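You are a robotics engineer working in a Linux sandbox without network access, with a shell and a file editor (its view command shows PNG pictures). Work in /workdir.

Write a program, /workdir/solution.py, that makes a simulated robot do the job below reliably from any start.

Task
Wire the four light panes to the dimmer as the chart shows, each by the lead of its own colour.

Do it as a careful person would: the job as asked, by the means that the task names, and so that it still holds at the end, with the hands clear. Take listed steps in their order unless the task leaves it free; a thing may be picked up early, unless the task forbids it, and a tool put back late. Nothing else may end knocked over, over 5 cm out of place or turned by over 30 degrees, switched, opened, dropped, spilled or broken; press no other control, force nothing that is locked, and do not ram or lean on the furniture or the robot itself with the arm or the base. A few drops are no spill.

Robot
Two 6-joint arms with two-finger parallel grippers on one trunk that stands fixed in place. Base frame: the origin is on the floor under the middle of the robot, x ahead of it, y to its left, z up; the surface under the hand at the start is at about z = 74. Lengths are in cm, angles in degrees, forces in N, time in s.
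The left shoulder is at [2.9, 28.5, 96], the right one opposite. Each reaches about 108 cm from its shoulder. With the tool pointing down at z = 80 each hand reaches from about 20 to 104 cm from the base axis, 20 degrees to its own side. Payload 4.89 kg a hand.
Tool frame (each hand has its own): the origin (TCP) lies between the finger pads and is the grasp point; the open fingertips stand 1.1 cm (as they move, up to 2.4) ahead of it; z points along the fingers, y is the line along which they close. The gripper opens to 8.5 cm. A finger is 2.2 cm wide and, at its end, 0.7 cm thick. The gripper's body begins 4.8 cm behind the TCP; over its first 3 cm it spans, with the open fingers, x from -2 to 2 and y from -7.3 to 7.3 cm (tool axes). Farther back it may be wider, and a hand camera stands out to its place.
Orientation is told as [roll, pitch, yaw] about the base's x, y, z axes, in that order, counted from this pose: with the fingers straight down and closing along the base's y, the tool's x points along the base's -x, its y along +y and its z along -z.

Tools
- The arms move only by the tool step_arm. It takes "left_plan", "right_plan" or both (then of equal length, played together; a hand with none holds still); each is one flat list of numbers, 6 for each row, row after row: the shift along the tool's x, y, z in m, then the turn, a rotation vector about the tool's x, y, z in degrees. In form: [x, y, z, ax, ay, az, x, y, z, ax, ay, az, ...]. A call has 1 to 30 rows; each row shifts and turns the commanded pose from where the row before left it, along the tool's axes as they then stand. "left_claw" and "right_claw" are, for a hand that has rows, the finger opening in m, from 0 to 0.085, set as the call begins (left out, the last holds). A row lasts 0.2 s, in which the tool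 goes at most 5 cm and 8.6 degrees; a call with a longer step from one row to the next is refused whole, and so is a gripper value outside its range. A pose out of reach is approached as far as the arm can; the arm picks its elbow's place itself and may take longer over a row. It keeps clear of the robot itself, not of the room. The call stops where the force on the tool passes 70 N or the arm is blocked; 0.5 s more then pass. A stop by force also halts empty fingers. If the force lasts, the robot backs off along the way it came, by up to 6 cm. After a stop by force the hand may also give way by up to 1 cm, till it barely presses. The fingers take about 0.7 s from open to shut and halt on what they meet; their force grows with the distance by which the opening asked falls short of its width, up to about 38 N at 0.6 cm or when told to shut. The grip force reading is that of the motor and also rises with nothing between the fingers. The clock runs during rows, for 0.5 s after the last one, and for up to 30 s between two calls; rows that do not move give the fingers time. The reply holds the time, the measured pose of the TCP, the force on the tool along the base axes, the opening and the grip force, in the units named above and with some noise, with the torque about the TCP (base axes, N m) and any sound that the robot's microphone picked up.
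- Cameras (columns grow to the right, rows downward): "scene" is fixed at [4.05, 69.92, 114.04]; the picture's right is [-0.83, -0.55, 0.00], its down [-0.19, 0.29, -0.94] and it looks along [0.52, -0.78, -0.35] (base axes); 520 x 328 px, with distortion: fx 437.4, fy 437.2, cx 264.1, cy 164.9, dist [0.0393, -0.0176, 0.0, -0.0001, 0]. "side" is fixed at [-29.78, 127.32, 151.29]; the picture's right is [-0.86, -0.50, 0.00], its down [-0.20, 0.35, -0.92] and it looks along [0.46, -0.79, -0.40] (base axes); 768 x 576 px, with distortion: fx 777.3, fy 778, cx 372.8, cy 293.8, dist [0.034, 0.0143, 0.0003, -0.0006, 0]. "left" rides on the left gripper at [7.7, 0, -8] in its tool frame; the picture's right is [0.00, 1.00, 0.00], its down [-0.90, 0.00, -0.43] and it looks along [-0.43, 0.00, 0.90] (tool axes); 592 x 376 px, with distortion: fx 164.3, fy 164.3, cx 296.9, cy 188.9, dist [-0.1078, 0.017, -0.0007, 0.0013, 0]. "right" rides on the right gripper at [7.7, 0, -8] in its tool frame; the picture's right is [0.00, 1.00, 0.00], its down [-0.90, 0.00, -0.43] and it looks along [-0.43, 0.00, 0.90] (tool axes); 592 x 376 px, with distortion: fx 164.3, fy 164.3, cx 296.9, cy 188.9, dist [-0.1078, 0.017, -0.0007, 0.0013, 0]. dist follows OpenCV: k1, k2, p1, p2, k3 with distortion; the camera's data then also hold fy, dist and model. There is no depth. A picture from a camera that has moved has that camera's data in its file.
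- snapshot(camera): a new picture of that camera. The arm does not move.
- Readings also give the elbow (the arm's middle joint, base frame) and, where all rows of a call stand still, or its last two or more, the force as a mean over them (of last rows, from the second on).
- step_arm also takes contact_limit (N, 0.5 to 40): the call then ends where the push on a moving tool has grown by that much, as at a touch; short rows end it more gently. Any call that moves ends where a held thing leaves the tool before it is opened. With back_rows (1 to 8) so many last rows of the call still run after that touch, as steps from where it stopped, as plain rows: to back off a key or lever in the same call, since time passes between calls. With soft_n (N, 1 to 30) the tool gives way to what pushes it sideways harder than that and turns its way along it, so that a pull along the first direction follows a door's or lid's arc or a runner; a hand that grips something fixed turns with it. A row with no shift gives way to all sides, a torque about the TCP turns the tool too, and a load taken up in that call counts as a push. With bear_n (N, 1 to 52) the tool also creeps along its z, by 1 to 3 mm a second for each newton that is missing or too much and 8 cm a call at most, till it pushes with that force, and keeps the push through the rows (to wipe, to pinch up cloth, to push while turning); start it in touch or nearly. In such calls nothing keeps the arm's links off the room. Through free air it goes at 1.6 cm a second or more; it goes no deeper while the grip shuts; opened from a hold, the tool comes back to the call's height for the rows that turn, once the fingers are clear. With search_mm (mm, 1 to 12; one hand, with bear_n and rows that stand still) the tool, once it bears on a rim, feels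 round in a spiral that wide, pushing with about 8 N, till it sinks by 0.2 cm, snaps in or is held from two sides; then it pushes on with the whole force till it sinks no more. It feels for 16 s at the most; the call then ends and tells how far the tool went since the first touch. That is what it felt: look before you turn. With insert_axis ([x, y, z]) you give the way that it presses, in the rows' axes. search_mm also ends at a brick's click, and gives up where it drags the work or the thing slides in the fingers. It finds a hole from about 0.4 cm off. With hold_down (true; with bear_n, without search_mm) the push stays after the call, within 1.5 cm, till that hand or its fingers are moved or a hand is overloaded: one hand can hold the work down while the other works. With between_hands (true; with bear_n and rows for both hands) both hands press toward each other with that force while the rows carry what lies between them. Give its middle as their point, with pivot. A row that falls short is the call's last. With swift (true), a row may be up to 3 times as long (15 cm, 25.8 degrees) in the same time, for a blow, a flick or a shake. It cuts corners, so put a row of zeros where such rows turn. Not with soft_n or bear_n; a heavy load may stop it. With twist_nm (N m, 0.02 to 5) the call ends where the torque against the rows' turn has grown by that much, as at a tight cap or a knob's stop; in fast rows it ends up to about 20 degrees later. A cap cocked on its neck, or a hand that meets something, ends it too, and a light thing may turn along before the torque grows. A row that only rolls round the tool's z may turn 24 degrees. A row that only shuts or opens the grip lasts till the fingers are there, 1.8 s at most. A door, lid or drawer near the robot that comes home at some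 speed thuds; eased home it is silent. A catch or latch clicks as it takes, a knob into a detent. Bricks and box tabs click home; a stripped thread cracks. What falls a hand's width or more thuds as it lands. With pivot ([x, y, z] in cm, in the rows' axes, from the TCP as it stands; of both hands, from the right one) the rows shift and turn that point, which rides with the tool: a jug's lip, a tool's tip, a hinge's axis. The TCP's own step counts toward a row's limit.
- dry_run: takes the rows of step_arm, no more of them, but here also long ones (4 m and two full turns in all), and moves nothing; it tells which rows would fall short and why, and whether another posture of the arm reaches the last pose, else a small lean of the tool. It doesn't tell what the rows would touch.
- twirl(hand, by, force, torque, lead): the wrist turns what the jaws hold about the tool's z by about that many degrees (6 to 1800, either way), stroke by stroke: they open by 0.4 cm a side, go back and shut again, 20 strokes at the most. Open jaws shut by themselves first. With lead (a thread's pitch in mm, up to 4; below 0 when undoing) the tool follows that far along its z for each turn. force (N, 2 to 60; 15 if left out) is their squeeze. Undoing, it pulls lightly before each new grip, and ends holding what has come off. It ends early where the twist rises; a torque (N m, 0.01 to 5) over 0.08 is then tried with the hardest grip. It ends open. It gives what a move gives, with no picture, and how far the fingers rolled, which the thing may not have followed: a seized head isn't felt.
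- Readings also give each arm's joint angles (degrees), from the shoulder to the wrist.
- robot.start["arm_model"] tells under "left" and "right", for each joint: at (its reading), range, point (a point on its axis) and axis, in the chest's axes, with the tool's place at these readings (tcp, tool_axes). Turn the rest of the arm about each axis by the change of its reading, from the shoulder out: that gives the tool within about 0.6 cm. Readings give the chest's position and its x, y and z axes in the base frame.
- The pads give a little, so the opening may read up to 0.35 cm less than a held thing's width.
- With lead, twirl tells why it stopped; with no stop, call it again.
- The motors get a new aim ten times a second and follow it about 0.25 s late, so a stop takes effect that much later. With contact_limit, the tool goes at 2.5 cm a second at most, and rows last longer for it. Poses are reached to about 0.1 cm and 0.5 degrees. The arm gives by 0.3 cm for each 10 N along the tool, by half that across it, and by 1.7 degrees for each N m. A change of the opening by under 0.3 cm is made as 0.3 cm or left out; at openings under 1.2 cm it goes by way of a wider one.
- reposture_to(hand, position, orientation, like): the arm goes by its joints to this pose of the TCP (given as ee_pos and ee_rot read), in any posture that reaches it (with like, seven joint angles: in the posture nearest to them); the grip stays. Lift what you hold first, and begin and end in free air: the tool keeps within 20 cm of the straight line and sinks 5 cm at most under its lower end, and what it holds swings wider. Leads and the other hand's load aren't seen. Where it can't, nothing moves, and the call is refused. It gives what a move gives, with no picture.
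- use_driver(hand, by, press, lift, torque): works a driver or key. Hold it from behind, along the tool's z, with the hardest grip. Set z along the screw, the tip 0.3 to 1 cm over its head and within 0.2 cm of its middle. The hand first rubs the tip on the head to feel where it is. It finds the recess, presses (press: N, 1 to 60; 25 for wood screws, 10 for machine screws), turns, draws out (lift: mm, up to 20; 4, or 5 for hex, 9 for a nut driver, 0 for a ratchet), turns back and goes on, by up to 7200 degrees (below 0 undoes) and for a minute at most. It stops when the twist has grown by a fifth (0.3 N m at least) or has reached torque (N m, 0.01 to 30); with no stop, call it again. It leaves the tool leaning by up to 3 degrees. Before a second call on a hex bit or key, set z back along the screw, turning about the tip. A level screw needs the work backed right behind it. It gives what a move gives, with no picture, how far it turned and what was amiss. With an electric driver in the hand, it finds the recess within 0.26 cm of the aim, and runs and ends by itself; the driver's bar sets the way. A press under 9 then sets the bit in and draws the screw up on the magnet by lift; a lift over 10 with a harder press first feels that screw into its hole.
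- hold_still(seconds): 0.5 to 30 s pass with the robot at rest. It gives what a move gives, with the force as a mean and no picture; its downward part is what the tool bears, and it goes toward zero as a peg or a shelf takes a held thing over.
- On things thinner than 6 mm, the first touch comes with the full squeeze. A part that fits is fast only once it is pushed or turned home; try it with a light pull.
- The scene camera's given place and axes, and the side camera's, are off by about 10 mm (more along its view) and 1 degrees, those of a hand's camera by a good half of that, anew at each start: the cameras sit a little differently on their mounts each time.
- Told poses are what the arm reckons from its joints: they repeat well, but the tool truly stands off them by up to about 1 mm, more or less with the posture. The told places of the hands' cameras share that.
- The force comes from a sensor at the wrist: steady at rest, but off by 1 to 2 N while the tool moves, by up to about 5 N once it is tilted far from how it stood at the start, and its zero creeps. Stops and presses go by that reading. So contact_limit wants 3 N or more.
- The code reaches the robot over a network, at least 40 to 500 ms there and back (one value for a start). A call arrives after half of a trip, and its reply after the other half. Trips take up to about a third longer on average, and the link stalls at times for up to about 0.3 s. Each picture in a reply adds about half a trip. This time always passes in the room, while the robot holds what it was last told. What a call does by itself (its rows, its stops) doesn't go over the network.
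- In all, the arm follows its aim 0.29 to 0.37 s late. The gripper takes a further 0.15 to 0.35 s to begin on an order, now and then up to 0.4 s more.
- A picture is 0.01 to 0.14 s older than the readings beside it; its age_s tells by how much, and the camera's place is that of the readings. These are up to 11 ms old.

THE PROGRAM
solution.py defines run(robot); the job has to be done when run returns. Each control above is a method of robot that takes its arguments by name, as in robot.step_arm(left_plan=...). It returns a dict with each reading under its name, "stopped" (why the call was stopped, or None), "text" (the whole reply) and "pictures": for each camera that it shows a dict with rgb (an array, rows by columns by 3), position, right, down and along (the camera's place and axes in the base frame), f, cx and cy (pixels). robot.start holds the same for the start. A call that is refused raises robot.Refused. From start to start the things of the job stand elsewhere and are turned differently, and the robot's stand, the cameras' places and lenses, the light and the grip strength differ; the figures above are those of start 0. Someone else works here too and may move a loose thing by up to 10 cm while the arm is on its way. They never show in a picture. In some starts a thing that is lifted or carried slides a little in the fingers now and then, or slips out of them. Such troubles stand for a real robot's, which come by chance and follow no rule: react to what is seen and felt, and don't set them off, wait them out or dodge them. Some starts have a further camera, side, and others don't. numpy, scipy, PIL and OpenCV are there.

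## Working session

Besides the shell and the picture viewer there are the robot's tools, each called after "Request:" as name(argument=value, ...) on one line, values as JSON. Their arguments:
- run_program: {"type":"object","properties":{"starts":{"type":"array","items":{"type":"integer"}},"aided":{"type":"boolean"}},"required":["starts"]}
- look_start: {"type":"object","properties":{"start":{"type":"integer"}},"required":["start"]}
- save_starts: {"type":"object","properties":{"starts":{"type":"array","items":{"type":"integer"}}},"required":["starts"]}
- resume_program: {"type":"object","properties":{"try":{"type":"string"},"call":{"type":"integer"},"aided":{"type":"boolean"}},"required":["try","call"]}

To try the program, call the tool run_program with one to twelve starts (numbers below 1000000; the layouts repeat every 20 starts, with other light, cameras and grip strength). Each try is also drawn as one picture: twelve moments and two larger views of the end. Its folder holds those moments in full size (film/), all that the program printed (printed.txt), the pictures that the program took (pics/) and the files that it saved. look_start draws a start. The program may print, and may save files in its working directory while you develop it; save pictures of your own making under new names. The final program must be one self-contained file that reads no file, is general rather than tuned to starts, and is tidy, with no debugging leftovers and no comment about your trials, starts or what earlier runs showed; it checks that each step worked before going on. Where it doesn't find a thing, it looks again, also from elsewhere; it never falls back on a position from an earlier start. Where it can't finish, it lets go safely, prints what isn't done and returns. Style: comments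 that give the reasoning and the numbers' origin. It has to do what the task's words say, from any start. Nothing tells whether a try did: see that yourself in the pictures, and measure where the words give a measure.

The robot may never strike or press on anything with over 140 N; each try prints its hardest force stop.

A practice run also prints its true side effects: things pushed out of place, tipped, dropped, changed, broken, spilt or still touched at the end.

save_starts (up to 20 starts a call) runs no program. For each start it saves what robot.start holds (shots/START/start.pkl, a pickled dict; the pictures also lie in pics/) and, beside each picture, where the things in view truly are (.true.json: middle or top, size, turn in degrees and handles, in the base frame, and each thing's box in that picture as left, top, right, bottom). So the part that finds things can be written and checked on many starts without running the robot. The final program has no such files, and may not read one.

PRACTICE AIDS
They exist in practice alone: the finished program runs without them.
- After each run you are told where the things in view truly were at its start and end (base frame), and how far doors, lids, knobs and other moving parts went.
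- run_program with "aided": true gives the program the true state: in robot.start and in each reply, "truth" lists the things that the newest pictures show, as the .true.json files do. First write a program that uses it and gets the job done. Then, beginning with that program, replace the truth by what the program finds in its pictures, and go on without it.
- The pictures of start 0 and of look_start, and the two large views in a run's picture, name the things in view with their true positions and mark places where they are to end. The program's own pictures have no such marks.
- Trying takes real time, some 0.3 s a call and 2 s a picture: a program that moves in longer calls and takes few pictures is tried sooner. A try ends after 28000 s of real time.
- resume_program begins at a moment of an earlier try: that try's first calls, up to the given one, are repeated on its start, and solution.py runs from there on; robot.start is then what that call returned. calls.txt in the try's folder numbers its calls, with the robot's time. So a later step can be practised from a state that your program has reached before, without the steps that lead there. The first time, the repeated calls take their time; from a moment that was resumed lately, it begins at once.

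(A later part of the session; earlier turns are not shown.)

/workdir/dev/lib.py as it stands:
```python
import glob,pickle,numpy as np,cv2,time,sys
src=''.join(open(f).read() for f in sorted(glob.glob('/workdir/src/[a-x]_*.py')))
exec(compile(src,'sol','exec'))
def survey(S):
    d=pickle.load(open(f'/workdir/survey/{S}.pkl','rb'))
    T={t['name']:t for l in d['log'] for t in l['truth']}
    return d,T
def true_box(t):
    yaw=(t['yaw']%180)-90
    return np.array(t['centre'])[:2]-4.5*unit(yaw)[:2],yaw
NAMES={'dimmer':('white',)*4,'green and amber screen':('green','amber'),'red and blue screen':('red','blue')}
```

```bash
cd /workdir; cat src/d_plugs.py
```

```text
# ---------------------------------------------------------------- plugs and the chart

# How well things fit a plug's outline: a plug in plain view by over 0.85; one that is partly covered,
# two cords side by side, or a brass nut, by under 0.8.
CLEAR_PLUG, SURE_PLUG = 0.8, 0.9


class Plug:
    """A loose plug: the middle of its body, and the heading of its pin."""

    def __init__(self, colour, middle, heading, score):
        self.colour, self.middle, self.heading, self.score = colour, middle, heading, score


def plug_outline(view, middle, heading, step):
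    """A plug's coloured parts as this camera sees them, laid into the level plane through its axis."""
    along, aside = np.meshgrid(np.arange(-3.0, 2.61, step), np.arange(-1.3, 1.31, step), indexing="ij")
    sight = view.place - middle
    slant_along, slant_aside = sight @ unit(heading) / sight[2], sight @ unit(heading + 90) / sight[2]
    outline = np.zeros(along.shape, np.float32)
    rear = -BODY_LENGTH / 2
    for start, end, radius in ((rear, -rear, PLUG_RADIUS), (rear - RELIEF_LENGTH, rear, 0.3), (-9.0, rear, 0.15)):
        # The sight line is within `radius` of the axis between the heights mid - half and mid + half.
        k = 1 + slant_aside ** 2
        mid, half = -aside * slant_aside / k, np.sqrt(np.maximum(radius ** 2 * k - aside ** 2, 0)) / k
        at, spread = along + mid * slant_along, half * abs(slant_along)
        outline[(half > 0) & (at + spread > start) & (at - spread < end)] = 1
    pixel = np.linalg.norm(sight) / view.picture["f"]
    return cv2.GaussianBlur(outline, (0, 0), 0.8 * pixel / step)


def fit_plug(view, colour, middle, headings, reach, step=0.1):
    """The plug that best explains the picture within `reach` of `middle`, with one of these headings."""
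    best = Plug(colour, middle, 0.0, 0.0)
    n = int(round(reach / step))
    for heading in headings:
        outline = plug_outline(view, middle, heading, step)
        along, aside = np.meshgrid(-3.0 + step * np.arange(-n, outline.shape[0] + n),
                                   -1.3 + step * np.arange(-n, outline.shape[1] + n), indexing="ij")
        pixels = view.project(middle + along[..., None] * unit(heading) + aside[..., None] * unit(heading + 90))
        patch = view.sample(view.feature(colour), pixels)
        # The shape has to agree, and there must be about a plug's worth of colour; a cord has a third of it.
        amount = cv2.matchTemplate(patch, outline, cv2.TM_CCORR) / (outline ** 2).sum()
        fit = cv2.matchTemplate(patch, outline, cv2.TM_CCOEFF_NORMED) * np.minimum(amount / 0.45, 1)
        i, j = np.unravel_index(np.argmax(fit), fit.shape)
        if fit[i, j] > best.score:
            place = middle + step * ((i - n) * unit(heading) + (j - n) * unit(heading + 90))
            best = Plug(colour, place, wrap(heading), float(fit[i, j]))
    return best


def hidden_by_boxes(view, points, boxes):
    """Which of these points near the table lie in or behind a box or a seated plug, as the camera sees it."""
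    hidden = np.zeros(points.shape[:-1], bool)
    sight = view.place - points
    sight = sight / sight[..., 2:]
    for box in boxes:
        blocks = [(-0.1, BOX_DEPTH + 25, 0.0, box.width / 2, height) for height in (0.0, 2.0, 4.0, 6.0)]
        blocks += [(-BODY_LENGTH - RELIEF_LENGTH, 0.0, box.offsets[index], 0.8, SOCKET_HEIGHT - PLUG_RADIUS)
                   for index in box.plugged]
        for front, back, left, half_width, height in blocks:
            local = points + height * sight - box.at(0.0, left)
            behind, aside = local @ unit(box.yaw), local @ unit(box.yaw + 90)
            hidden |= (behind > front) & (behind < back) & (np.abs(aside) < half_width)
    return hidden


def find_plugs(view, colour, boxes):
    """All that may be a loose plug of this colour, as far from the camera as a plug is some pixels wide."""
    step = 0.15
    x, y = np.meshgrid(*(np.arange(c - 36, c + 36, step) for c in view.place[:2]), indexing="ij")
    points = np.stack([x, y, np.full_like(x, TABLE_Z + PLUG_RADIUS)], -1)
    pixels = view.project(points)
    usable = view.shows(pixels, View.FREE_ROWS + 15) & ~hidden_by_boxes(view, points, boxes)
    # Blurring by a plug's radius leaves a plug much stronger than a cord.
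    thick = cv2.GaussianBlur(view.sample(view.feature(colour), pixels) * usable, (0, 0), PLUG_RADIUS / step)
    peaks = np.argwhere((thick == cv2.dilate(thick, np.ones((11, 11)))) & (thick > max(0.2, 0.55 * thick.max())))
    plugs = []
    for i, j in sorted(peaks, key=lambda peak: -thick[tuple(peak)])[:8]:
        plug = fit_plug(view, colour, points[i, j], np.arange(0, 360, 12), 0.9)
        plug = fit_plug(view, colour, plug.middle, plug.heading + np.arange(-9, 10, 1.5), 0.25, 0.05)
        if plug.score > 0.4:
            plugs.append(plug)
    return distinct(plugs)


def distinct(plugs):
    """The plugs by falling score, without the weaker of two at one place."""
    kept = []
    for plug in sorted(plugs, key=lambda p: -p.score):
        if all(np.linalg.norm(plug.middle - other.middle) > 1.3 for other in kept):
            kept.append(plug)
    return kept


def loose_plugs(views, colour, boxes):
    """The plugs of this colour that lie on the table, the clearest first. A cord that hangs near a camera
    may look as thick as a plug, but another camera then sees nothing at that place on the table."""
    plugs = []
    for view in views:
        for plug in find_plugs(view, colour, boxes):
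            fits = [fit_plug(other, colour, plug.middle, [plug.heading], 0.5) for other in views
                    if other.shows(other.project(plug.middle)) and not hidden_by_boxes(other, plug.middle, boxes)]
            if len(fits) > 1:
                middle, score = np.mean([fit.middle for fit in fits], axis=0), np.mean([fit.score for fit in fits])
                plugs.append(Plug(colour, middle, plug.heading, score))
    return distinct(plugs)


def plug_in_socket(view, box, index, colour):
    """Whether this picture shows a plug of this colour in the socket, be it home or part way in."""
    # From 1.5 to 2.5 cm in front of the socket there is the plug's body in either case.
    points = np.array([[box.at(-out, box.offsets[index] + aside) for out in (1.5, 2.0, 2.5)] for aside in (-0.3, 0, 0.3)])
    # A plug there gives over 0.47, the wood behind an empty socket under 0.35.
    return np.median(view.sample(view.feature(colour), view.project(points))) > 0.42


def runs_under(view, box, colour):
    """Where a cord of this colour crosses the table right up to the box's front, or None."""
    out, left = np.meshgrid(np.arange(0.4, 2.0, 0.15), np.arange(-box.width / 2 - 0.2, box.width / 2 + 0.3, 0.1), indexing="ij")
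    points = box.at(-out[..., None], left[..., None], 0.15 - SOCKET_HEIGHT)
    strip = view.sample(cv2.dilate(view.feature(colour), np.ones((2, 2))), view.project(points) + 0.5)
    # Each line along the front has to meet it. A cord gives over 0.24, bare table under 0.12.
    return points[0, strip[0].argmax()] if strip.max(1).min() > 0.17 else None


class Cords:
    """The cords within `reach` of `centre`, but for the end of `plug`, as maps: those on the table and those
    above it. A point in space holds a cord only if all the pictures show one there."""

    STEP = 0.15

    def __init__(self, views, boxes, centre, reach, plug=None):
        self.corner = centre[:2] - reach
        span = np.arange(0, 2 * reach, self.STEP)
        heights = np.arange(0.15, SOCKET_HEIGHT + 0.3, 0.3)     # no cord hangs higher than the sockets
        z, x, y = np.meshgrid(TABLE_Z + heights, self.corner[0] + span, self.corner[1] + span, indexing="ij")
        points = np.stack([x, y, z], -1).reshape(-1, len(span), 3)
        witnesses, denied = np.zeros(points.shape[:2], int), np.zeros(points.shape[:2], bool)
        votes = {colour: witnesses.copy() for colour in COLOURS}
        for view in views:
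            pixels, sight = view.project(points), view.place - points
            # A picture tells nothing where a box is in the line of sight: the wood passes for red or amber.
            behind = points - sight * (points[..., 2:] - TABLE_Z) / sight[..., 2:]
            tells = view.shows(pixels) & ~hidden_by_boxes(view, behind, boxes)
            # Widening the cords by a pixel allows for the cameras' errors.
            seen = {colour: view.sample(cv2.dilate(view.feature(colour), np.ones((2, 2))), pixels + 0.5) > 0.22 for colour in COLOURS}
            witnesses += tells
            denied |= tells & ~np.any(list(seen.values()), axis=0)
            if plug:
                across = np.cross(sight, unit(plug.heading))
                own = np.abs(((points - plug.middle) * across).sum(-1)) < (PLUG_RADIUS + 0.4) * np.linalg.norm(across, axis=-1)
            for colour in COLOURS:
                if plug and abs(wrap(COLOURS[colour][0] - COLOURS[plug.colour][0])) < 45:   # a plug's rim may take a near hue
                    seen[colour] &= ~own
                votes[colour] += tells & seen[colour]
        # In some of the pictures another cord may lie in front, so the colour goes by the majority.
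        filled = {colour: (~denied & (2 * count > witnesses)).reshape(z.shape) for colour, count in votes.items()}
        self.places = np.stack([x[0], y[0]], -1)
        self.low = {colour: cells[0] for colour, cells in filled.items()}
        # One picture alone cannot tell heights; and seen from two, a cord on the table blurs up to about 1 cm.
        self.high = {colour: (cells & (witnesses.reshape(z.shape) > 1))[heights > 1.0].any(0) for colour, cells in filled.items()}
        self.all = {colour: cells[0] | (cells & (witnesses.reshape(z.shape) > 2)).any(0) for colour, cells in filled.items()}

    def under(self, place, yaw, half_length, half_width, but=None):
        """About how many cm of cord lie on the table in this rectangle, and how many hang over it; but for one colour."""
        along, aside = np.meshgrid(np.arange(-half_length, half_length, 0.1), np.arange(-half_width, half_width, 0.1))
        points = place[:2] + along[..., None] * unit(yaw)[:2] + aside[..., None] * unit(yaw + 90)[:2]
        i, j = np.clip(np.round((points - self.corner) / self.STEP).astype(int), 0, len(self.places) - 1).T
        covered = (np.any([cells[i, j] for colour, cells in layer.items() if colour != but], axis=0) for layer in (self.low, self.high))
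        return [cells.sum() * 0.1 ** 2 / 0.6 for cells in covered]      # a cord maps 0.6 cm wide

    def stretches(self, plug):
        """Places where the cord that leaves this plug lies on the table, each as (middle, heading towards
        the plug, length of cord to the plug, scatter in cm about a straight line)."""
        own = self.all[plug.colour]
        # A front spreads from the plug along the cord, over the gaps that crossing cords leave in its map.
        reached = np.linalg.norm(self.places - plug.middle[:2], axis=-1) < 2.4
        way, length = cv2.dilate(own.astype(np.uint8), np.ones((7, 7))) > 0, np.where(reached, 0.0, np.inf)
        for far in np.arange(2.4, 14.0, self.STEP):
            front = (cv2.dilate(reached.astype(np.uint8), np.ones((3, 3))) > 0) & way & ~reached
            length[front], reached = far, reached | front
        places, lengths = self.places[own], length[own]
        for place, far in zip(places[::12], lengths[::12]):
            near = np.linalg.norm(places - place, axis=1) < 1.8
            if 3.4 < far < 12 and near.sum() > 40:
                middle = places[near].mean(0)
                spreads, directions = np.linalg.eigh(np.cov(places[near].T))
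                dx, dy = directions[:, 1] * np.sign((places[near][np.argmin(lengths[near])] - middle) @ directions[:, 1])
                yield np.array([*middle, TABLE_Z]), np.degrees(np.arctan2(dy, dx)), far, np.sqrt(spreads[0])


def read_chart(view, dimmer):
    """The colours for the dimmer's sockets 1 to 4, or None. The chart's rows name these sockets in
    turn, and each has a patch of its colour: four patches in an evenly spaced column."""
    step = 0.15
    up, left = np.meshgrid(np.arange(38.0, -4.0, -step), np.arange(36.0, -36.0, -step), indexing="ij")
    # The chart stands some 24 cm behind the dimmer's front; the limits below allow for a third more or less.
    pixels = view.project(dimmer.middle + np.stack([np.full_like(up, 24.0), left, up], -1))
    patches = []
    for colour in COLOURS:
        mask = ((view.sample(view.feature(colour), pixels) > 0.45) & view.shows(pixels)).astype(np.uint8)
        _, _, stats, centres = cv2.connectedComponentsWithStats(cv2.morphologyEx(mask, cv2.MORPH_OPEN, np.ones((9, 9))))
        patches.append([(colour, step * centre) for size, centre in zip(step * stats[1:, 2:4], centres[1:])
                        if size.max() < 5.0])
    best = (0.7, None)
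    for column in itertools.product(*(found[:8] for found in patches)):
        column = sorted(column, key=lambda patch: patch[1][1])
        steps = np.diff([centre for _, centre in column], axis=0)
        drift, pitch = steps.mean(0)
        unevenness = np.abs(steps - steps.mean(0)).max()
        if 2.5 < pitch < 7.0 and abs(drift) < pitch / 2 and unevenness < best[0]:
            best = (unevenness, [colour for colour, _ in column])
    return best[1]
```

```bash
cd /workdir; cat src/e_arm.py src/f_rig.py
```

```text
# ---------------------------------------------------------------- the arms and the room they need

FINGERTIP = 2.41        # how far the nearly shut fingers reach past the TCP, found by touching the table
TRAVEL_Z = TABLE_Z + 11.0           # the fingertips pass 2 cm over the boxes' feet, and 4 over seated plugs
OVER_SCREENS_Z = TABLE_Z + 25.0     # and here 3 cm over the screens' frames


class Pose:
    """A place of the TCP with its orientation as [roll, pitch, yaw]. The yaw may pass 180, which
    says which way round the wrist is wound."""

    def __init__(self, place, angles):
        self.place, self.angles = np.array(place, float), np.array(angles, float)
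        self.axes = attitude(*self.angles)

    def shifted(self, shift):
        return Pose(self.place + shift, self.angles)

    def at_height(self, z):
        return Pose([*self.place[:2], z], self.angles)

    def is_near(self, other, distance):
        return np.linalg.norm(other.place - self.place) < distance and np.abs(other.angles - self.angles).max() < 6

    def row_to(self, other):
        """The row of step_arm that leads to the other pose."""
        turn = Rotation.from_matrix(self.axes.T @ other.axes).as_rotvec(degrees=True)
        return (self.axes.T @ (other.place - self.place) / 100).tolist() + turn.tolist()

    def towards(self, other, step=4.0):
        """Even steps to the other pose, within a row's limits of 5 cm and 8.6 degrees."""
        shift, turn = other.place - self.place, other.angles - self.angles
        count = max(1, int(np.ceil(max(np.linalg.norm(shift) / step, np.abs(turn).sum() / 8.0))))
        return [Pose(self.place + shift * k / count, self.angles + turn * k / count) for k in range(1, count + 1)]


@functools.lru_cache(maxsize=None)
def hand_balls(opening):
    """Balls (x, y, z, radius; tool axes) that fill the hand, after its outline in the fixed cameras' pictures."""
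    balls = []
    for x, side in itertools.product((-1, 1), (-1, 1)):
        for back in (0.45, 1.3, 2.2, 3.2):      # the pads
            balls.append((0.7 * x, side * (opening / 2 + 0.3 + 0.15 * back), FINGERTIP - back, 0.45))
        for back, span, follows in ((4.5, 3.2, 1), (5.4, 4.3, 1), (6.6, 5.1, 0.7), (7.6, 5.9, 0.5),
                                    (8.6, 6.6, 0.2), (10.2, 5.8, 0)):       # outer links, at an opening of 2
            balls.append((0.55 * x, side * (span - 0.9 + follows * (opening - 2) / 2), FINGERTIP - back, 0.9))
        for back, follows in ((4.7, 1.0), (6.0, 0.7), (7.3, 0.4), (8.8, 0.1)):      # the broad inner links
            balls.append((1.3 * x, side * (1.4 + follows * opening / 2), FINGERTIP - back, 0.75))
    balls += [(*(1.9 * unit(angle)[:2]), -9.4, 2.1) for angle in range(0, 360, 45)]      # the round body
    balls += [(0.0, 0.0, z, 4.0) for z in (-12.0, -14.5, -17.0, -19.5)]
    balls += [(x, y, -9.5, 2.3) for x in (6.0, 8.4) for y in (-1.0, 1.0)]       # the camera
    balls += [(-4.3, y, z, 2.3) for y in (-1.2, 1.2) for z in (-9.3, -12.0)]      # the block opposite it
    return np.array(balls)


class Arm:
    """One arm's shape: a turning base, two long links in an upright plane, and an offset wrist."""

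    def __init__(self, hand, start):
        model = start["arm_model"][hand]
        in_base = np.array(start["chest position"]) + np.array(model["point"] + [model["tcp"]]) @ start["chest axes"]
        self.base, shoulder, _, elbow, wrist_1, wrist_2, _, tcp = in_base
        self.side = 1.0 if hand == "left" else -1.0
        across, tool_z = np.array(model["axis"][1]), np.array(model["tool_axes"][2])

        def in_plane(link):
            return np.linalg.norm(link - (link @ across) * across)

        self.upper, self.fore = in_plane(elbow - shoulder), in_plane(wrist_1 - elbow)
        self.offset = abs((wrist_2 - self.base) @ across)
        self.tool = (tcp - wrist_2) @ tool_z
        self.wrist = np.linalg.norm(tcp - self.tool * tool_z - wrist_2)
        # Out to its own side and up, where the other arm can work under it.
        self.parked = Pose([36, 38 * self.side, TABLE_Z + 44], [0, 0, 0])
        self.parked_balls = self.balls(self.parked, 0.0)

    def balls(self, pose, opening):
        """Balls that fill the hand, the wrist and the forearm at this pose; None if it is out of reach."""
        centre = pose.place - self.tool * pose.axes[:, 2]
        dx, dy, _ = centre - self.base
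        if np.hypot(dx, dy) < self.offset + 6:
            return None
        heading = np.degrees(np.arctan2(dy, dx) + self.side * np.arcsin(self.offset / np.hypot(dx, dy)))
        ahead, across = unit(heading), unit(heading + 90)
        link = np.cross(pose.axes[:, 2], across)
        link /= np.linalg.norm(link)
        wrist_2 = centre - self.wrist * link
        wrist_1 = wrist_2 + self.side * self.offset * across
        out, up = (wrist_1 - self.base) @ ahead, wrist_1[2] - self.base[2]
        span = np.hypot(out, up)
        # The last joint stops at 175 degrees. The yaw tells which of its turns is meant.
        roll = np.degrees(np.arctan2(np.cross(link, pose.axes[:, 0]) @ pose.axes[:, 2], -link @ pose.axes[:, 0]))
        roll += 360 * np.round((pose.angles[2] - heading - roll) / 360)
        if not 16 < span < self.upper + self.fore - 1.0 or abs(roll) > 171:
            return None
        rise = np.arctan2(up, out) + np.arccos((self.upper ** 2 + span ** 2 - self.fore ** 2) / (2 * self.upper * span))
        elbow = self.base + self.upper * (np.cos(rise) * ahead + np.sin(rise) * UP)
        hand = hand_balls(round(opening, 1)).copy()
        hand[:, :3] = pose.place + hand[:, :3] @ pose.axes.T
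        housings = [centre, wrist_2, (wrist_1 + wrist_2) / 2, *np.linspace(wrist_1, elbow, 6)]
        return np.vstack([hand, np.column_stack([housings, np.full(len(housings), 5.5)])])


def room_to_blocks(balls, origin, yaw, blocks):
    """The least distance from these balls to blocks, each given as (from, to) in: behind the origin, to its left, above the table."""
    local = (balls[:, :3] - [*origin[:2], TABLE_Z]) @ np.array([unit(yaw), unit(yaw + 90), UP]).T
    return min((np.linalg.norm(np.maximum(np.maximum(low - local, local - high), 0), axis=1) - balls[:, 3]).min()
               for low, high in blocks)


def room_to_boxes(balls, boxes):
    """The least distance from these balls to the boxes and their plugs, the chart behind them and the wall on the right."""
    room = np.inf
    for box in boxes:
        blocks = [((0, -box.width / 2, -9), (BOX_DEPTH, box.width / 2, BOX_HEIGHT))]
        if box.is_dimmer:
            beyond = [((13, -32, -9), (60, 32, 10)), ((18, -32, -9), (60, 32, 36)), ((-90, -99, -9), (60, -62, 99))]
            room = min(room, room_to_blocks(balls, box.middle, 0.0, beyond))
        else:
            blocks += [((FRAME_FROM, -box.width / 2, -9), (FRAME_FROM + FRAME_THICKNESS, box.width / 2, FRAME_HEIGHT))]
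        blocks += [((-BODY_LENGTH - RELIEF_LENGTH, box.offsets[index] - PLUG_RADIUS, SOCKET_HEIGHT - PLUG_RADIUS),
                    (0, box.offsets[index] + PLUG_RADIUS, SOCKET_HEIGHT + PLUG_RADIUS)) for index in box.plugged]
        room = min(room, room_to_blocks(balls, box.middle, box.yaw, blocks))
    return room


def room_between(balls, others):
    distances = np.linalg.norm(balls[:, None, :3] - others[None, :, :3], axis=-1)
    return (distances - balls[:, None, 3] - others[None, :, 3]).min()


# ---------------------------------------------------------------- moving

class Trouble(Exception):
    """A step did not work."""


class Rig:
    """The robot, with what is known of the room that it has to keep clear of."""

    def __init__(self, robot):
        self.robot, self.reading = robot, robot.start
        self.arms = {hand: Arm(hand, robot.start) for hand in HANDS}
        self.cameras = {hand: Camera() for hand in HANDS}
        self.boxes = []

    def pose(self, hand):
        roll, pitch, yaw = self.reading[hand + "_ee_rot"]
        joints = self.reading[hand + "_joint angles"]
        # The first and last joints make the yaw; the two arms are mirror images.
        yaw += 360 * round((self.arms[hand].side * (joints[-1] - joints[0]) - yaw) / 360)
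        return Pose(self.reading[hand + "_ee_pos"], [roll, pitch, yaw])

    def gap(self, hand):
        return self.reading[hand + "_finger_gap"]

    def force(self, hand):
        return np.array(self.reading[hand + "_contact_force"])

    def heard(self, sound):
        return any(line.startswith("heard") and sound in line for line in self.reading["text"].splitlines())

    def look(self, hand):
        return View(self.robot.snapshot(camera=hand)["pictures"][hand], self.cameras[hand])

    def move(self, routes, opening=None, step=4.0, rest=0, **options):
        """Take each hand named straight through its list of poses, then rest for some rows.
        Gives why the robot stopped early, or None."""
        paths = {}
        for hand, route in routes.items():
            paths[hand] = [self.pose(hand)]
            for pose in route:
                paths[hand] += paths[hand][-1].towards(pose, step)
        count = max(map(len, paths.values())) - 1 + rest
        for first in range(0, count, 30):
            orders = dict(options)
            parts = {hand: (path + path[-1:] * count)[first:min(first + 30, count) + 1] for hand, path in paths.items()}
            for hand, part in parts.items():
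                orders[hand + "_plan"] = [value for a, b in zip(part, part[1:]) for value in a.row_to(b)]
                if opening is not None:
                    orders[hand + "_claw"] = opening / 100
            try:
                self.reading = self.robot.step_arm(**orders)
            except self.robot.Refused as refusal:
                raise Trouble(f"a move was refused: {refusal}") from refusal
            if self.reading["stopped"]:
                return self.reading["stopped"]
            # A load bends the arm by up to 2 cm; more than that means that it could not follow.
            if not all(self.pose(hand).is_near(part[-1], 3.0) for hand, part in parts.items()):
                return "the arm fell short"
        return None

    def grip(self, hand, opening):
        # One row at rest lasts until the fingers are there.
        self.move({hand: []}, opening, rest=1)

    def settle(self, hand, pose):
        """A long move may miss by two millimetres, a short one by half a millimetre."""
        if np.linalg.norm(self.pose(hand).place - pose.place) > 0.1:
            self.move({hand: [pose]}, rest=1, contact_limit=8)

    def room(self, hand, pose, opening, other=None):
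        """The room left round an arm at this pose, with the other arm's balls as given or as it stands."""
        balls = self.arms[hand].balls(pose, opening)
        if balls is None:
            return -np.inf
        if other is None:
            mate = other_hand(hand)
            other = self.arms[mate].balls(self.pose(mate), self.gap(mate))
        return min(room_to_boxes(balls, self.boxes), np.inf if other is None else room_between(balls, other) - 0.3)

    def route(self, hand, goal, opening):
        """A way to the goal that stays above the leads and clear of the boxes and the other arm, or None.
        The first that is about as roomy as its ends is taken, failing that the roomiest."""
        start = self.pose(hand)
        opening = max(opening, self.gap(hand))
        if self.room(hand, goal, opening) < 0:
            return None
        best = (0.1, None)
        lowest = TABLE_Z if start.at_height(goal.place[2]).is_near(goal, 1.0) else TRAVEL_Z     # straight up or down needs no height
        for height, back in ((lowest, 0), (TRAVEL_Z, 7), (TRAVEL_Z + 6, 7), (OVER_SCREENS_Z, 0), (OVER_SCREENS_Z, 9),
                             (OVER_SCREENS_Z, -6), (TRAVEL_Z, 16), (OVER_SCREENS_Z + 10, 12)):
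            first, last = (pose.at_height(max(pose.place[2], height)) for pose in (start, goal))
            route = [first, first.shifted([-back, 0, 0]), last.shifted([-back, 0, 0]), last, goal]
            route = [b for a, b in zip([start] + route, route) if np.linalg.norm(b.place - a.place) > 0.01 or b is goal]
            steps = [start] + [pose for a, b in zip([start] + route, route) for pose in a.towards(b, 2.0)]
            # The arm may stand a hair beyond the limits that plans keep to; that must not hold it there.
            rooms = list(itertools.dropwhile(np.isinf, (self.room(hand, pose, opening) for pose in steps)))
            if min(rooms) >= min(1.2, rooms[0], rooms[-1]) - 0.3:
                return route
            best = max(best, (min(rooms), route), key=lambda choice: choice[0])
        return best[1]

    def travel(self, hand, goal, opening=None, **options):
        """Go to the goal by a free way and come to rest there."""
        route = self.route(hand, goal, opening or 0.0)
        if route is None:
            raise Trouble(f"the {hand} hand has no free way")
        stopped = self.move({hand: route}, opening, rest=1, **options)
        if stopped or not self.pose(hand).is_near(goal, 1.0):
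            raise Trouble(f"the {hand} hand did not arrive: {stopped}")


def other_hand(hand):
    return HANDS[1 - HANDS.index(hand)]
```

```bash
cd /workdir; cat src/g_plan.py; cat dev/dbg.py
```

```text
# ---------------------------------------------------------------- choosing grasps and holds

GRASP_Z = TABLE_Z + FINGERTIP + 0.06    # the fingertips just clear the table
GRASP_BACK = 0.25       # the TCP behind the body's middle: the pads then end 0.45 cm short of its front
OPENING = 2.2           # 0.55 cm of play on each side of a plug, and little room for a cord to get between
FRAME_OPENING = 4.5     # 1.5 cm of play on each side of a screen's frame, which leans where it stands on a cord
CORD_GAPS = (0.1, 0.75)     # what the fingers read when shut on a cord of 0.3 cm, or on two
PLUG_DROP = GRASP_Z - TABLE_Z - PLUG_RADIUS     # a held plug's axis below the TCP
PIN_REACH = GRASP_BACK + BODY_LENGTH / 2 + PIN_LENGTH       # its pin's tip ahead of the TCP
ROLLS = (0.0, -12.0, 10.0, 17.0)    # of the plugging hand, towards the box's middle; more, and a finger's link meets the box
HOLD_FORCE = 45.0       # a box slides at about 7 N and a plug latches at 16; this makes the box stand about 30
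HOLD_PULL = 8.0         # the holding hand also draws the box towards the plug, by half of what that takes
ARM_GIVE = 0.04         # cm for each newton, sideways at the fingertips


class Grasp:
    """A way to take a plug. With a `socket`, (box, index), it holds the plug squarely, fit for going in
    there; without one it only serves to move the plug. `gaps` bound what the shut fingers should read."""

    def __init__(self, plug, hand, pose, opening=OPENING, gaps=(0.95, 1.2), socket=None):
        self.plug, self.hand, self.pose, self.opening, self.gaps, self.socket = plug, hand, pose, opening, gaps, socket
        self.tips = pose.place + FINGERTIP * pose.axes[:, 2]
        self.by_cord = gaps == CORD_GAPS

    def is_like(self, other):
        """Whether the other took hold of the same plug's body, or of the same piece of cord."""
        return (self.plug.colour, self.by_cord) == (other.plug.colour, other.by_cord) \
            and np.linalg.norm(self.tips - other.tips) < 2.0


def way_down(arm, pose, opening):
    """Balls that fill the arm's way straight down to this pose on the table; None if it is out of reach."""
    way = [arm.balls(pose.at_height(z), opening) for z in (TRAVEL_Z + 1, TABLE_Z + 8, TABLE_Z + 5, pose.place[2])]
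    return None if any(balls is None for balls in way) else np.vstack(way)


def room_for_grasp(arms, hand, boxes, pose, opening):
    """The least room while the hand comes down to this pose, with the other one parked."""
    balls = way_down(arms[hand], pose, opening)
    if balls is None:
        return -np.inf
    return min(room_to_boxes(balls, boxes), room_between(balls, arms[other_hand(hand)].parked_balls) - 1.0)


def square_grasp(arms, boxes, plug, socket):
    """The grasp from straight above with the pin pointing away from the camera, or None."""
    hand = plugging_hand(*socket)
    place = plug.middle - GRASP_BACK * unit(plug.heading)
    # The wrist cannot reach a gap of 18 degrees, but the shutting pads turn a plug by half of that.
    for skew, turns in itertools.product((0, 5, -5, 10, -10), (0, 360, -360)):
        pose = Pose([*place[:2], GRASP_Z], [0, 0, wrap(plug.heading) + skew + turns])
        if room_for_grasp(arms, hand, boxes, pose, OPENING) > 0.3:
            return Grasp(plug, hand, pose, socket=socket)
    return None


def both_hands_grasps(plug, tips, pitch, yaw, opening, gaps):
    """All the ways for either hand to bring its fingertips to this place and attitude."""
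    for hand, flip, turns in itertools.product(HANDS, (0, 180), (0, 360, -360)):
        pose = Pose(tips, [0, pitch, wrap(yaw + flip) + turns])
        yield Grasp(plug, hand, pose.shifted(-FINGERTIP * pose.axes[:, 2]), opening, gaps)


def body_grasps(cords, plug):
    """Ways to take a plug by its body just to move it: askew, leaning, or over the cords beside it. Each as (cost, grasp)."""
    for back, skew, lift, pitch in itertools.product((0.0, 1.0, -1.1), (0, 25, -25, 45, -45), (0.0, 0.3), (0, 20, -20)):
        if not (pitch and lift) and not (back and abs(skew) > 30):
            opening = OPENING + 3.6 * np.sin(np.radians(skew)) ** 2
            tips = plug.middle - back * unit(plug.heading)
            tips[2] = GRASP_Z - FINGERTIP + lift + 1.1 * abs(np.sin(np.radians(pitch)))     # a leaning pad's corner is lower
            low, high = cords.under(tips, plug.heading + skew, 1.3, opening / 2 + 0.8)
            # Lifted by a cord's thickness the fingertips pass over the cords on the table, and still reach below the axis.
            cost = high + low * (0.2 if lift else 1.0) + lift + abs(skew) / 100 + abs(pitch) / 40 + 0.15 * abs(back)
            for grasp in both_hands_grasps(plug, tips, pitch, plug.heading + skew, opening, (0.9, 1.25 + abs(skew) / 25)):
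                yield cost, grasp


def cord_grasps(cords, plug):
    """Ways to take a plug by a free stretch of its cord, which draws it out from under others. Each as (cost, grasp)."""
    for middle, heading, length, scatter in cords.stretches(plug):
        # Once it is drawn along, the plug lies in line with that stretch. A single straight cord scatters by 0.25 cm.
        trailing = Plug(plug.colour, middle + length * unit(heading) + PLUG_RADIUS * UP, heading, plug.score)
        cost = 0.5 + length / 20 + 6 * max(0.0, scatter - 0.25) + sum(cords.under(middle, heading, 1.5, 2.1, but=plug.colour))
        for grasp in both_hands_grasps(trailing, middle + 0.06 * UP, 0, heading, OPENING, CORD_GAPS):
            yield cost, grasp


def cheapest_grasp(arms, boxes, choices, tried):
    """Of these (cost, grasp) the best for which there is room, or None."""
    def surcharge(grasp):
        # Far over on the other side an arm may be stopped by the other's shoulder.
        crossing = max(0.0, -arms[grasp.hand].side * grasp.pose.place[1]) / 20
        repeats = sum(1.5 + 0.5 * (other.hand == grasp.hand) for other in tried if grasp.is_like(other))
        return crossing + repeats + abs(grasp.pose.angles[2]) / 1000

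    choices = [(cost + surcharge(grasp), grasp) for cost, grasp in choices]
    best = (np.inf, None)
    for cost, grasp in sorted(choices, key=lambda choice: choice[0]):
        if cost < best[0]:
            room = room_for_grasp(arms, grasp.hand, boxes, grasp.pose, grasp.opening)
            if room > 0.2:
                best = min(best, (cost + max(0.0, 1.0 - room), grasp), key=lambda choice: choice[0])
    return best[1]


def plugging_hand(box, index):
    """The hand on the socket's side of the box, so that the arms do not cross when the other holds it."""
    return "left" if box.offsets[index] > 0 else "right"


def plugging_pose(box, index, depth, roll=0.0):
    """The TCP's pose with the held plug's pin this deep in the socket. The plug is round, so the hand may roll."""
    tip = Pose(box.at(depth, box.offsets[index]), [roll, 0, box.yaw])
    return tip.shifted(tip.axes @ [PIN_REACH, 0.0, -PLUG_DROP])


def way_in(arm, box, index, roll):
    """Balls that fill the arm's way into this socket and back up; None if it is out of reach."""
    way = [arm.balls(plugging_pose(box, index, depth, roll).shifted(rise * UP), OPENING)
           for depth, rise in ((PIN_LENGTH, 0), (PIN_LENGTH, 2.5), (PIN_LENGTH, 4.8), (-2.0, 2.5))]
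    return None if any(balls is None for balls in way) else np.vstack(way)


def viewing_pose(target, angles, distance, sight=24.0, aside=0.0):
    """The pose from which the hand's camera sees the target at this distance, `sight` degrees off the
    tool's z. The camera sits at [7.7, 0, -8] in the tool's axes; the fingers hide all from 32 degrees on."""
    pose, sight = Pose(target, angles), np.radians(sight)
    return pose.shifted(pose.axes @ (distance * np.array([np.sin(sight), 0, -np.cos(sight)]) - [7.7, -aside, -8]))


def helping_poses(box, place):
    """Where a hand can keep a box from being dragged by the cord that runs under it at this place. It takes a screen by
    the frame's middle, where the upright bar is. The dimmer is too deep for that: the fingertips go before its top edge."""
    if box.is_dimmer:
        left = np.clip((place - box.middle) @ unit(box.yaw + 90), 2 - box.width / 2, box.width / 2 - 2)
        tcp, turns = box.at(-2.0, left, BOX_HEIGHT - SOCKET_HEIGHT - 1.3 + FINGERTIP), (0, 90, -90, 45, -45)
    else:
        tcp, turns = box.at(FRAME_FROM + FRAME_THICKNESS / 2, 0.0, FRAME_HEIGHT - SOCKET_HEIGHT), (-90, 90)
    return sorted((Pose(tcp, [0, 0, box.yaw + turn]) for turn in turns), key=lambda pose: abs(pose.angles[2]))


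def best_hold(arms, boxes, box, index, hand):
    """How the other hand is to hold the box down while `hand` plugs this socket: its pose, with the
    shut fingertips on the box's top, and the roll of the plugging hand. None if there is no room."""
    arm, holder = arms[hand], arms[other_hand(hand)]
    ways = {roll: way_in(arm, box, index, roll) for roll in arm.side * np.array(ROLLS)}
    swept = {roll: way for roll, way in ways.items() if way is not None and room_to_boxes(way, boxes) > 0.1}
    corners = np.array(list(itertools.product((0, BOX_DEPTH), (-box.width / 2, box.width / 2))))
    choices = []
    for behind, lever in itertools.product((2.5, 4.5, 6.5) if box.is_dimmer else (2.5,), np.arange(4.0, 15.1, 1.2)):
        spot = np.array([behind, box.offsets[index] - arm.side * lever])
        # The box turns about the fingertips when the push's moment passes that of the friction at its
        # corners: 0.55 of their load, which is their share of the hold and of about 12 N of weight.
        load = 3 + HOLD_FORCE * np.prod(1 - np.abs(corners - spot) / [BOX_DEPTH, box.width], axis=1)
        stands = 0.55 * load @ np.linalg.norm(corners - spot, axis=1) / lever
        if abs(spot[1]) < box.width / 2 - 1.6:
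            for lean, tip_back, turn, roll in itertools.product((0, 12, 24), range(-36, 37, 12), range(-90, 91, 30), swept):
                awkward = np.hypot(lean, tip_back) / 5 + abs(turn) / 30 + abs(roll) / 5
                choices.append((awkward - min(stands, 30), *spot, lean, tip_back, turn, roll))
    best = (0.2, None)
    for _, behind, left, lean, tip_back, turn, roll in sorted(choices):
        leaning = Rotation.from_euler("ZXY", [box.yaw, arm.side * lean, -tip_back], degrees=True)
        pose = Pose(box.at(behind, left, BOX_HEIGHT - SOCKET_HEIGHT),
                    (leaning * Rotation.from_euler("z", turn, degrees=True)).as_euler("xyz", degrees=True))
        pose = pose.shifted(-FINGERTIP * pose.axes[:, 2])
        balls = holder.balls(pose, 0.0)
        # The pads themselves are meant to touch, so the room to the boxes is judged a little higher up.
        room = -np.inf if balls is None else room_to_boxes(balls + [0, 0, 1.8, 0], boxes)
        if room > best[0]:
            room = min(room, room_between(balls, swept[roll]) - 0.3)
        if room > best[0]:
            best = (room, (pose, roll))
            if room > 1.1:
                break
    return best[1]


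# ======== dev overlay (never part of the final program)
import time as _time, pickle as _pickle
_f=lambda a,n=2:'['+','.join(f'{v:.{n}f}' for v in np.ravel(a))+']'
_LOG=open('log.txt','w')
def log(*a): print(*a,file=_LOG,flush=True)
class _Spy:
    def __init__(s,r): s.r=r; s.start=r.start; s.Refused=r.Refused; s.n=0; s.truth=[]; s.truths={}; s.snaps=[]; s.t0=_time.time()
    def snapshot(s,**k):
        x=s.r.snapshot(**k); s.n+=1; s.truth=x.get('truth',[]); s.truths[s.n]=s.truth; s.snaps.append(s.n); log(f'  #{s.n} snap',k['camera']); return x
    def step_arm(s,**k):
        x=s.r.step_arm(**k); s.n+=1
        hs=[h for h in HANDS if h+'_plan' in k]; hold=[f"{h[0]}F{_f(x[h+'_contact_force'],0)}" for h in HANDS if h not in hs and x[h+'_contact_force'][2]>15]
        o={a.replace('contact_limit','cl'):(np.round(b,3).tolist() if not isinstance(b,bool) else b) for a,b in k.items() if 'plan' not in a}
        extra=[l for l in x['text'].splitlines() if l.startswith('heard') or ':' not in l]
        log(f"  #{s.n} t{x['t']:.0f}/{_time.time()-s.t0:.0f}",*[f"{h[0].upper()} {len(k[h+'_plan'])//6}r {_f(x[h+'_ee_pos'])} {_f(x[h+'_ee_rot'],1)} F{_f(x[h+'_contact_force'],1)} g{x[h+'_finger_gap']}" for h in hs],o or '',('STOP '+x['stopped'].replace('stopped in row','row').replace('the force on the tool changed by as much as was asked','limit').split(';')[0][:90]) if x['stopped'] else '',*extra,*hold)
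        return x
    def __getattr__(s,a): return getattr(s.r,a)
def _d(x):
    if isinstance(x,Grasp): return f"Grasp({x.hand} {x.plug.colour} {_f(x.plug.middle[:2])} h{x.plug.heading:.0f} s{x.plug.score:.2f} to={(x.socket[0].kinds[0],x.socket[1]) if x.socket else None} {_f(x.pose.place)} {_f(x.pose.angles,0)} o{x.opening:.1f}{' CORD' if x.by_cord else ''})"
    if isinstance(x,Box): return f"Box({x.kinds[0]} {_f(x.middle)} {x.yaw:.1f} {list(x.plugged)})"
    if isinstance(x,Pose): return f"{_f(x.place)}{_f(x.angles,0)}"
    if isinstance(x,(tuple,list)): return '('+' '.join(map(_d,x))+')'
    if isinstance(x,View): return 'V'
    if isinstance(x,np.ndarray): return _f(x,1)
    if isinstance(x,Plug): return f'Plug({x.colour} {_f(x.middle)} h{x.heading:.0f} s{x.score:.2f})'
    if isinstance(x,float): return f'{x:.2f}'
    if callable(x): return 'fn'
    return str(x)
_LOOKS=[]
def _trace(name):
    f=getattr(Job,name,None)
    if f is None: return
    def g(self,*a,**k):
        if name not in ('make_way','follow_box','pairings','aim','choose','carry','grasp_for'): log('>',name,_d(a))
        try: r=f(self,*a,**k)
        except Trouble as e:
            log('! TROUBLE in',name,':',e)
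            if not getattr(e,'told',0): e.told=1; print(f'#{self.robot.n} {name}: {e}'.replace('stopped in row','row').replace('the force on the tool changed by as much as was asked','limit').split(';')[0][:100])
            raise
        if name=='pairings':
            r=list(r)
            if r: log('<',name,_d([(p,s[0].kinds[0],s[1]) for p,s in r]))
        elif name=='look_over':
            _LOOKS.append(([(len(self.robot.snaps)-4+k,self.robot.snaps[k-4],v.camera.mount.copy(),v.camera.white) for k,v in enumerate(self.views)],[(b.kinds,b.middle.copy(),b.yaw,dict(b.plugged)) for b in self.boxes],[(t['name'],t.get('centre')) for n in self.robot.snaps[-4:] for t in self.robot.truths[n]]))
            _pickle.dump(_LOOKS,open('looks.pkl','wb'))
            if self.doubtful: print('#',self.robot.n,'doubtful',_d(self.doubtful))
        elif (r is not None and (name!='make_way' or r)) or name=='choose': log('<',name,_d(r),_d(a[0]) if name in('follow_box','grasp_for') else '')
        return r
    setattr(Job,name,g)
for _n in 'calibrate follow_box choose take hold_box find_hole push_home press_again plug_in put_down aim pairings carry look_over grasp_for draw_out brace lift_screen release_screen make_way'.split(): _trace(_n)
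_run=run
def run(robot):
    spy=_Spy(robot)
    _run(spy)
    print('calls',spy.n,'real',round(_time.time()-spy.t0))
```

```bash
cd /workdir; ls runs | tail -14; grep -n "follow_box\|TROUBLE\|^> \|choose" runs/030_start74/log.txt | awk -F: '$1>640 && $1<960' | cut -c1-200
```

```text
028_start25
029_start25
030_start14
030_start34
030_start41
030_start44
030_start46
030_start48
030_start49
030_start50
030_start54
030_start55
030_start58
030_start74
642:< follow_box True Box(red [55.65,-23.54,78.27] 4.4 [0])
643:> hold_box (Box(red [55.65,-23.54,78.27] 4.4 [0]) 1)
652:> find_hole (Box(red [55.66,-23.52,78.27] 4.4 [0]) 1 -0.00)
660:> push_home (Box(red [55.66,-23.52,78.27] 4.4 [0]) 1)
671:> look_over ((47 14 24))
676:< follow_box True Box(white [60.25,-0.22,78.22] 3.5 [1, 0])
677:< follow_box False Box(red [55.66,-23.52,78.27] 4.4 [0, 1])
678:< follow_box False Box(green [60.68,23.71,78.27] 2.4 [0, 1])
686:< choose Grasp(right amber [35.79,1.48] h-92 s0.98 to=('white', 3) [35.80,1.73,76.47] [0,0,-92] o2.2) 
687:> take (Grasp(right amber [35.79,1.48] h-92 s0.98 to=('white', 3) [35.80,1.73,76.47] [0,0,-92] o2.2))
698:> plug_in (Box(white [60.25,-0.22,78.22] 3.5 [1, 0]) 3)
706:< follow_box True Box(white [60.14,-0.22,78.27] 3.4 [1, 0])
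707:> hold_box (Box(white [60.14,-0.22,78.27] 3.4 [1, 0]) 3)
716:> find_hole (Box(white [60.16,-0.22,78.26] 3.2 [1, 0]) 3 -10.00)
723:> push_home (Box(white [60.16,-0.22,78.26] 3.2 [1, 0]) 3)
734:> look_over ((47 14 24))
739:< follow_box True Box(white [59.45,-0.42,78.27] 23.2 [1, 0, 3])
740:< follow_box False Box(red [55.66,-23.52,78.27] 4.4 [0, 1])
741:< follow_box False Box(green [60.68,23.71,78.27] 2.4 [0, 1])
748:< choose Grasp(right blue [32.85,-14.65] h86 s0.97 to=('white', 2) [32.83,-14.90,76.47] [0,0,86] o2.2) 
749:> take (Grasp(right blue [32.85,-14.65] h86 s0.97 to=('white', 2) [32.83,-14.90,76.47] [0,0,86] o2.2))
760:> plug_in (Box(white [59.45,-0.42,78.27] 23.2 [1, 0, 3]) 2)
767:< follow_box True Box(white [60.45,-0.24,78.27] -4.8 [1, 0, 3])
768:> hold_box (Box(white [60.45,-0.24,78.27] -4.8 [1, 0, 3]) 2)
777:> find_hole (Box(white [60.47,-0.20,78.27] -4.8 [1, 0, 3]) 2 12.00)
784:> push_home (Box(white [60.47,-0.20,78.27] -4.8 [1, 0, 3]) 2)
816:! TROUBLE in push_home : the plug did not latch
817:! TROUBLE in plug_in : the plug did not latch
820:> put_down ()
827:> look_over ((47 14 24))
832:< follow_box True Box(white [60.14,-0.14,78.27] -4.8 [1, 0, 3])
833:< follow_box False Box(red [55.66,-23.52,78.27] 4.4 [0, 1])
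834:< follow_box False Box(green [60.68,23.71,78.27] 2.4 [0, 1])
841:< choose Grasp(right blue [43.08,-6.43] h33 s0.98 to=('white', 2) [42.87,-6.56,76.47] [0,0,33] o2.2) 
842:> take (Grasp(right blue [43.08,-6.43] h33 s0.98 to=('white', 2) [42.87,-6.56,76.47] [0,0,33] o2.2))
853:> plug_in (Box(white [60.14,-0.14,78.27] -4.8 [1, 0, 3]) 2)
859:< follow_box True Box(white [59.52,-0.17,78.27] 11.2 [1, 0, 3])
860:> hold_box (Box(white [59.52,-0.17,78.27] 11.2 [1, 0, 3]) 2)
869:> find_hole (Box(white [59.39,-0.21,78.27] 11.2 [1, 0, 3]) 2 -0.00)
877:> push_home (Box(white [59.39,-0.21,78.27] 11.2 [1, 0, 3]) 2)
907:! TROUBLE in push_home : the plug did not latch
908:! TROUBLE in plug_in : the plug did not latch
911:> put_down ()
913:! TROUBLE in carry : a cord holds the hand back
915:! TROUBLE in carry : a cord holds the hand back
917:! TROUBLE in carry : a cord holds the hand back
921:> look_over ((47 14 24))
926:< follow_box False Box(white [59.39,-0.21,78.27] 11.2 [1, 0, 3])
927:< follow_box False Box(red [55.66,-23.52,78.27] 4.4 [0, 1])
928:< follow_box False Box(green [60.68,23.71,78.27] 2.4 [0, 1])
933:> draw_out (Box(white [59.39,-0.21,78.27] 11.2 [1, 0, 3, 2]) blue [60.0,-5.2,74.1])
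935:> press_again (Box(white [59.39,-0.21,78.27] 11.2 [1, 0, 3, 2]) 2)
938:> hold_box (Box(white [59.39,-0.21,78.27] 11.2 [1, 0, 3]) 2)
947:! TROUBLE in press_again : something is in the way of the fingers
952:> look_over ((47 14 24))
957:< follow_box False Box(white [59.39,-0.21,78.27] 11.2 [1, 0, 3])
958:< follow_box False Box(red [55.66,-23.52,78.27] 4.4 [0, 1])
959:< follow_box False Box(green [60.68,23.71,78.27] 2.4 [0, 1])
```

```bash
cd /workdir; cat dev/rp.py; cat dev/pic.py; cat dev/ctx.sh; ls runs/030_start74 | head -20
```

```text
# rebuilds calibrated views of a run from its pictures
exec(open('/workdir/dev/lib.py').read())
import json,os,re
def pic(f):
    j=json.load(open(f[:-4]+'.json')); j['rgb']=cv2.imread(f)[...,::-1].copy(); return j
def load_run(run):
    fs=[f for f in sorted(glob.glob(f'/workdir/runs/{run}/pics/*.png'),key=lambda f:int(os.path.basename(f).split('_')[0])) if not os.path.basename(f).startswith('000') and ('left' in f or 'right' in f)]
    calls=[int(m.group(1)) for m in re.finditer(r'#(\d+) snap',open(f'/workdir/runs/{run}/log.txt').read())]
    assert len(calls)==len(fs),(len(calls),len(fs))
    cams={h:Camera() for h in HANDS}
    V=[View(pic(f),cams['left' if 'left' in f else 'right']) for f in fs]
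    for v,c,f in zip(V,calls,fs): v.call=c; v.file=f
    L=open(f'/workdir/runs/{run}/log.txt').read()
    n=len(re.findall(r'#\d+ snap',L[:L.index('< calibrate True')]))
    boxes=find_boxes(V[2:4]); 
    for reach in (2.0,.6): adjust(sight_rings(V[2:n],boxes,reach),boxes,[c.mount for c in cams.values()])
    # look_overs
    out=[]
    for m in re.finditer(r'#(\d+) snap left\n  #\d+ snap right\n((?:< follow_box.*\n){3})(?:.*\n){2}  #(\d+) snap left',L):
        a,b=int(m.group(1)),int(m.group(3)); bs=[]
        for bx,l in zip(boxes,m.group(2).splitlines()):
            g=re.search(r'Box\((\w+) \[(.*?)\] (\S+) \[(.*)\]',l); k=[x for x in boxes if x.kinds[0]==g.group(1)][0]
            B=Box(k.kinds,eval(g.group(2)),float(g.group(3)))
            for i in eval('['+g.group(4)+']'): B.plugged[i]=['red','green','blue','amber'][i] if B.is_dimmer else B.kinds[i]
            bs.append(B)
        out.append(([v for v in V if v.call in (a,a+1,b,b+1)],bs))
    return out
def looks(run):
    for vs,bs,*rest in pickle.load(open(f'/workdir/runs/{run}/looks.pkl','rb')):
        views=[]
        for f,call,mount,white in vs:
            if isinstance(f,int): f=[g for g in sorted(glob.glob(f'/workdir/runs/{run}/pics/*.png'),key=lambda f:int(os.path.basename(f).split('_')[0])) if not os.path.basename(g).startswith('000') and ('left' in g or 'right' in g)][f]
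            c=Camera(); c.mount[:]=mount; c.white=white; v=View(pic(f),c); v.call=call; views.append(v)
        boxes=[]
        for k,m,y,pl in bs: b=Box(k,m,y); b.plugged=dict(pl); boxes.append(b)
        yield (views,boxes,*rest)
# pic.py run scale cols call...: tiles the pictures of these calls (upper part), enlarged
import sys,re,glob,os,cv2,numpy as np
run=sys.argv[1]; sc=float(sys.argv[2]); cols=int(sys.argv[3])
fs=[f for f in sorted(glob.glob(f'/workdir/runs/{run}/pics/*.png'),key=lambda f:int(os.path.basename(f).split('_')[0])) if not os.path.basename(f).startswith('000') and ('left' in f or 'right' in f)]
calls=[int(m.group(1)) for m in re.finditer(r'#(\d+) snap',open(f'/workdir/runs/{run}/log.txt').read())]
assert len(fs)==len(calls),(len(fs),len(calls))
T=[]
for a in sys.argv[4:]:
    c=int(a.rstrip('c')); k=int(np.argmin(np.abs(np.array(calls)-c))); im=cv2.imread(fs[k])
    im=cv2.resize(im[100:250,197:397],None,fx=sc*2.96,fy=sc*2.96*260/444,interpolation=cv2.INTER_CUBIC) if a.endswith('cc') else cv2.resize(im[95:225,149:445],None,fx=2*sc,fy=2*sc,interpolation=cv2.INTER_CUBIC) if a.endswith('c') else cv2.resize(im[:260],None,fx=sc,fy=sc,interpolation=cv2.INTER_CUBIC)
    cv2.putText(im,f'#{calls[k]}',(3,14),0,.5,(0,255,255),1); T.append(im)
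T+=[T[0]*0]*(-len(T)%cols)
cv2.imwrite('/tmp/a.png',np.vstack([np.hstack(T[i:i+cols]) for i in range(0,len(T),cols)]))
#!/bin/bash
# ctx.sh run call [before] [after]
f=runs/$1/log.txt; n=$(grep -n "^  #$2 " $f | head -1 | cut -d: -f1); b=${3:-6}; a=${4:-2}
sed -n "$((n-b>1?n-b:1)),$((n+a))p" $f | sed -e 's/stopped in row/row/; s/the force on the tool changed by as much as was asked.\{0,8\}/limit/; s/contact_limit/cl/; s/0.022000000000000002/.022/' | cut -c1-210; echo
calls.txt
film
film.png
log.txt
looks.pkl
pics
printed.txt
solution.py
```

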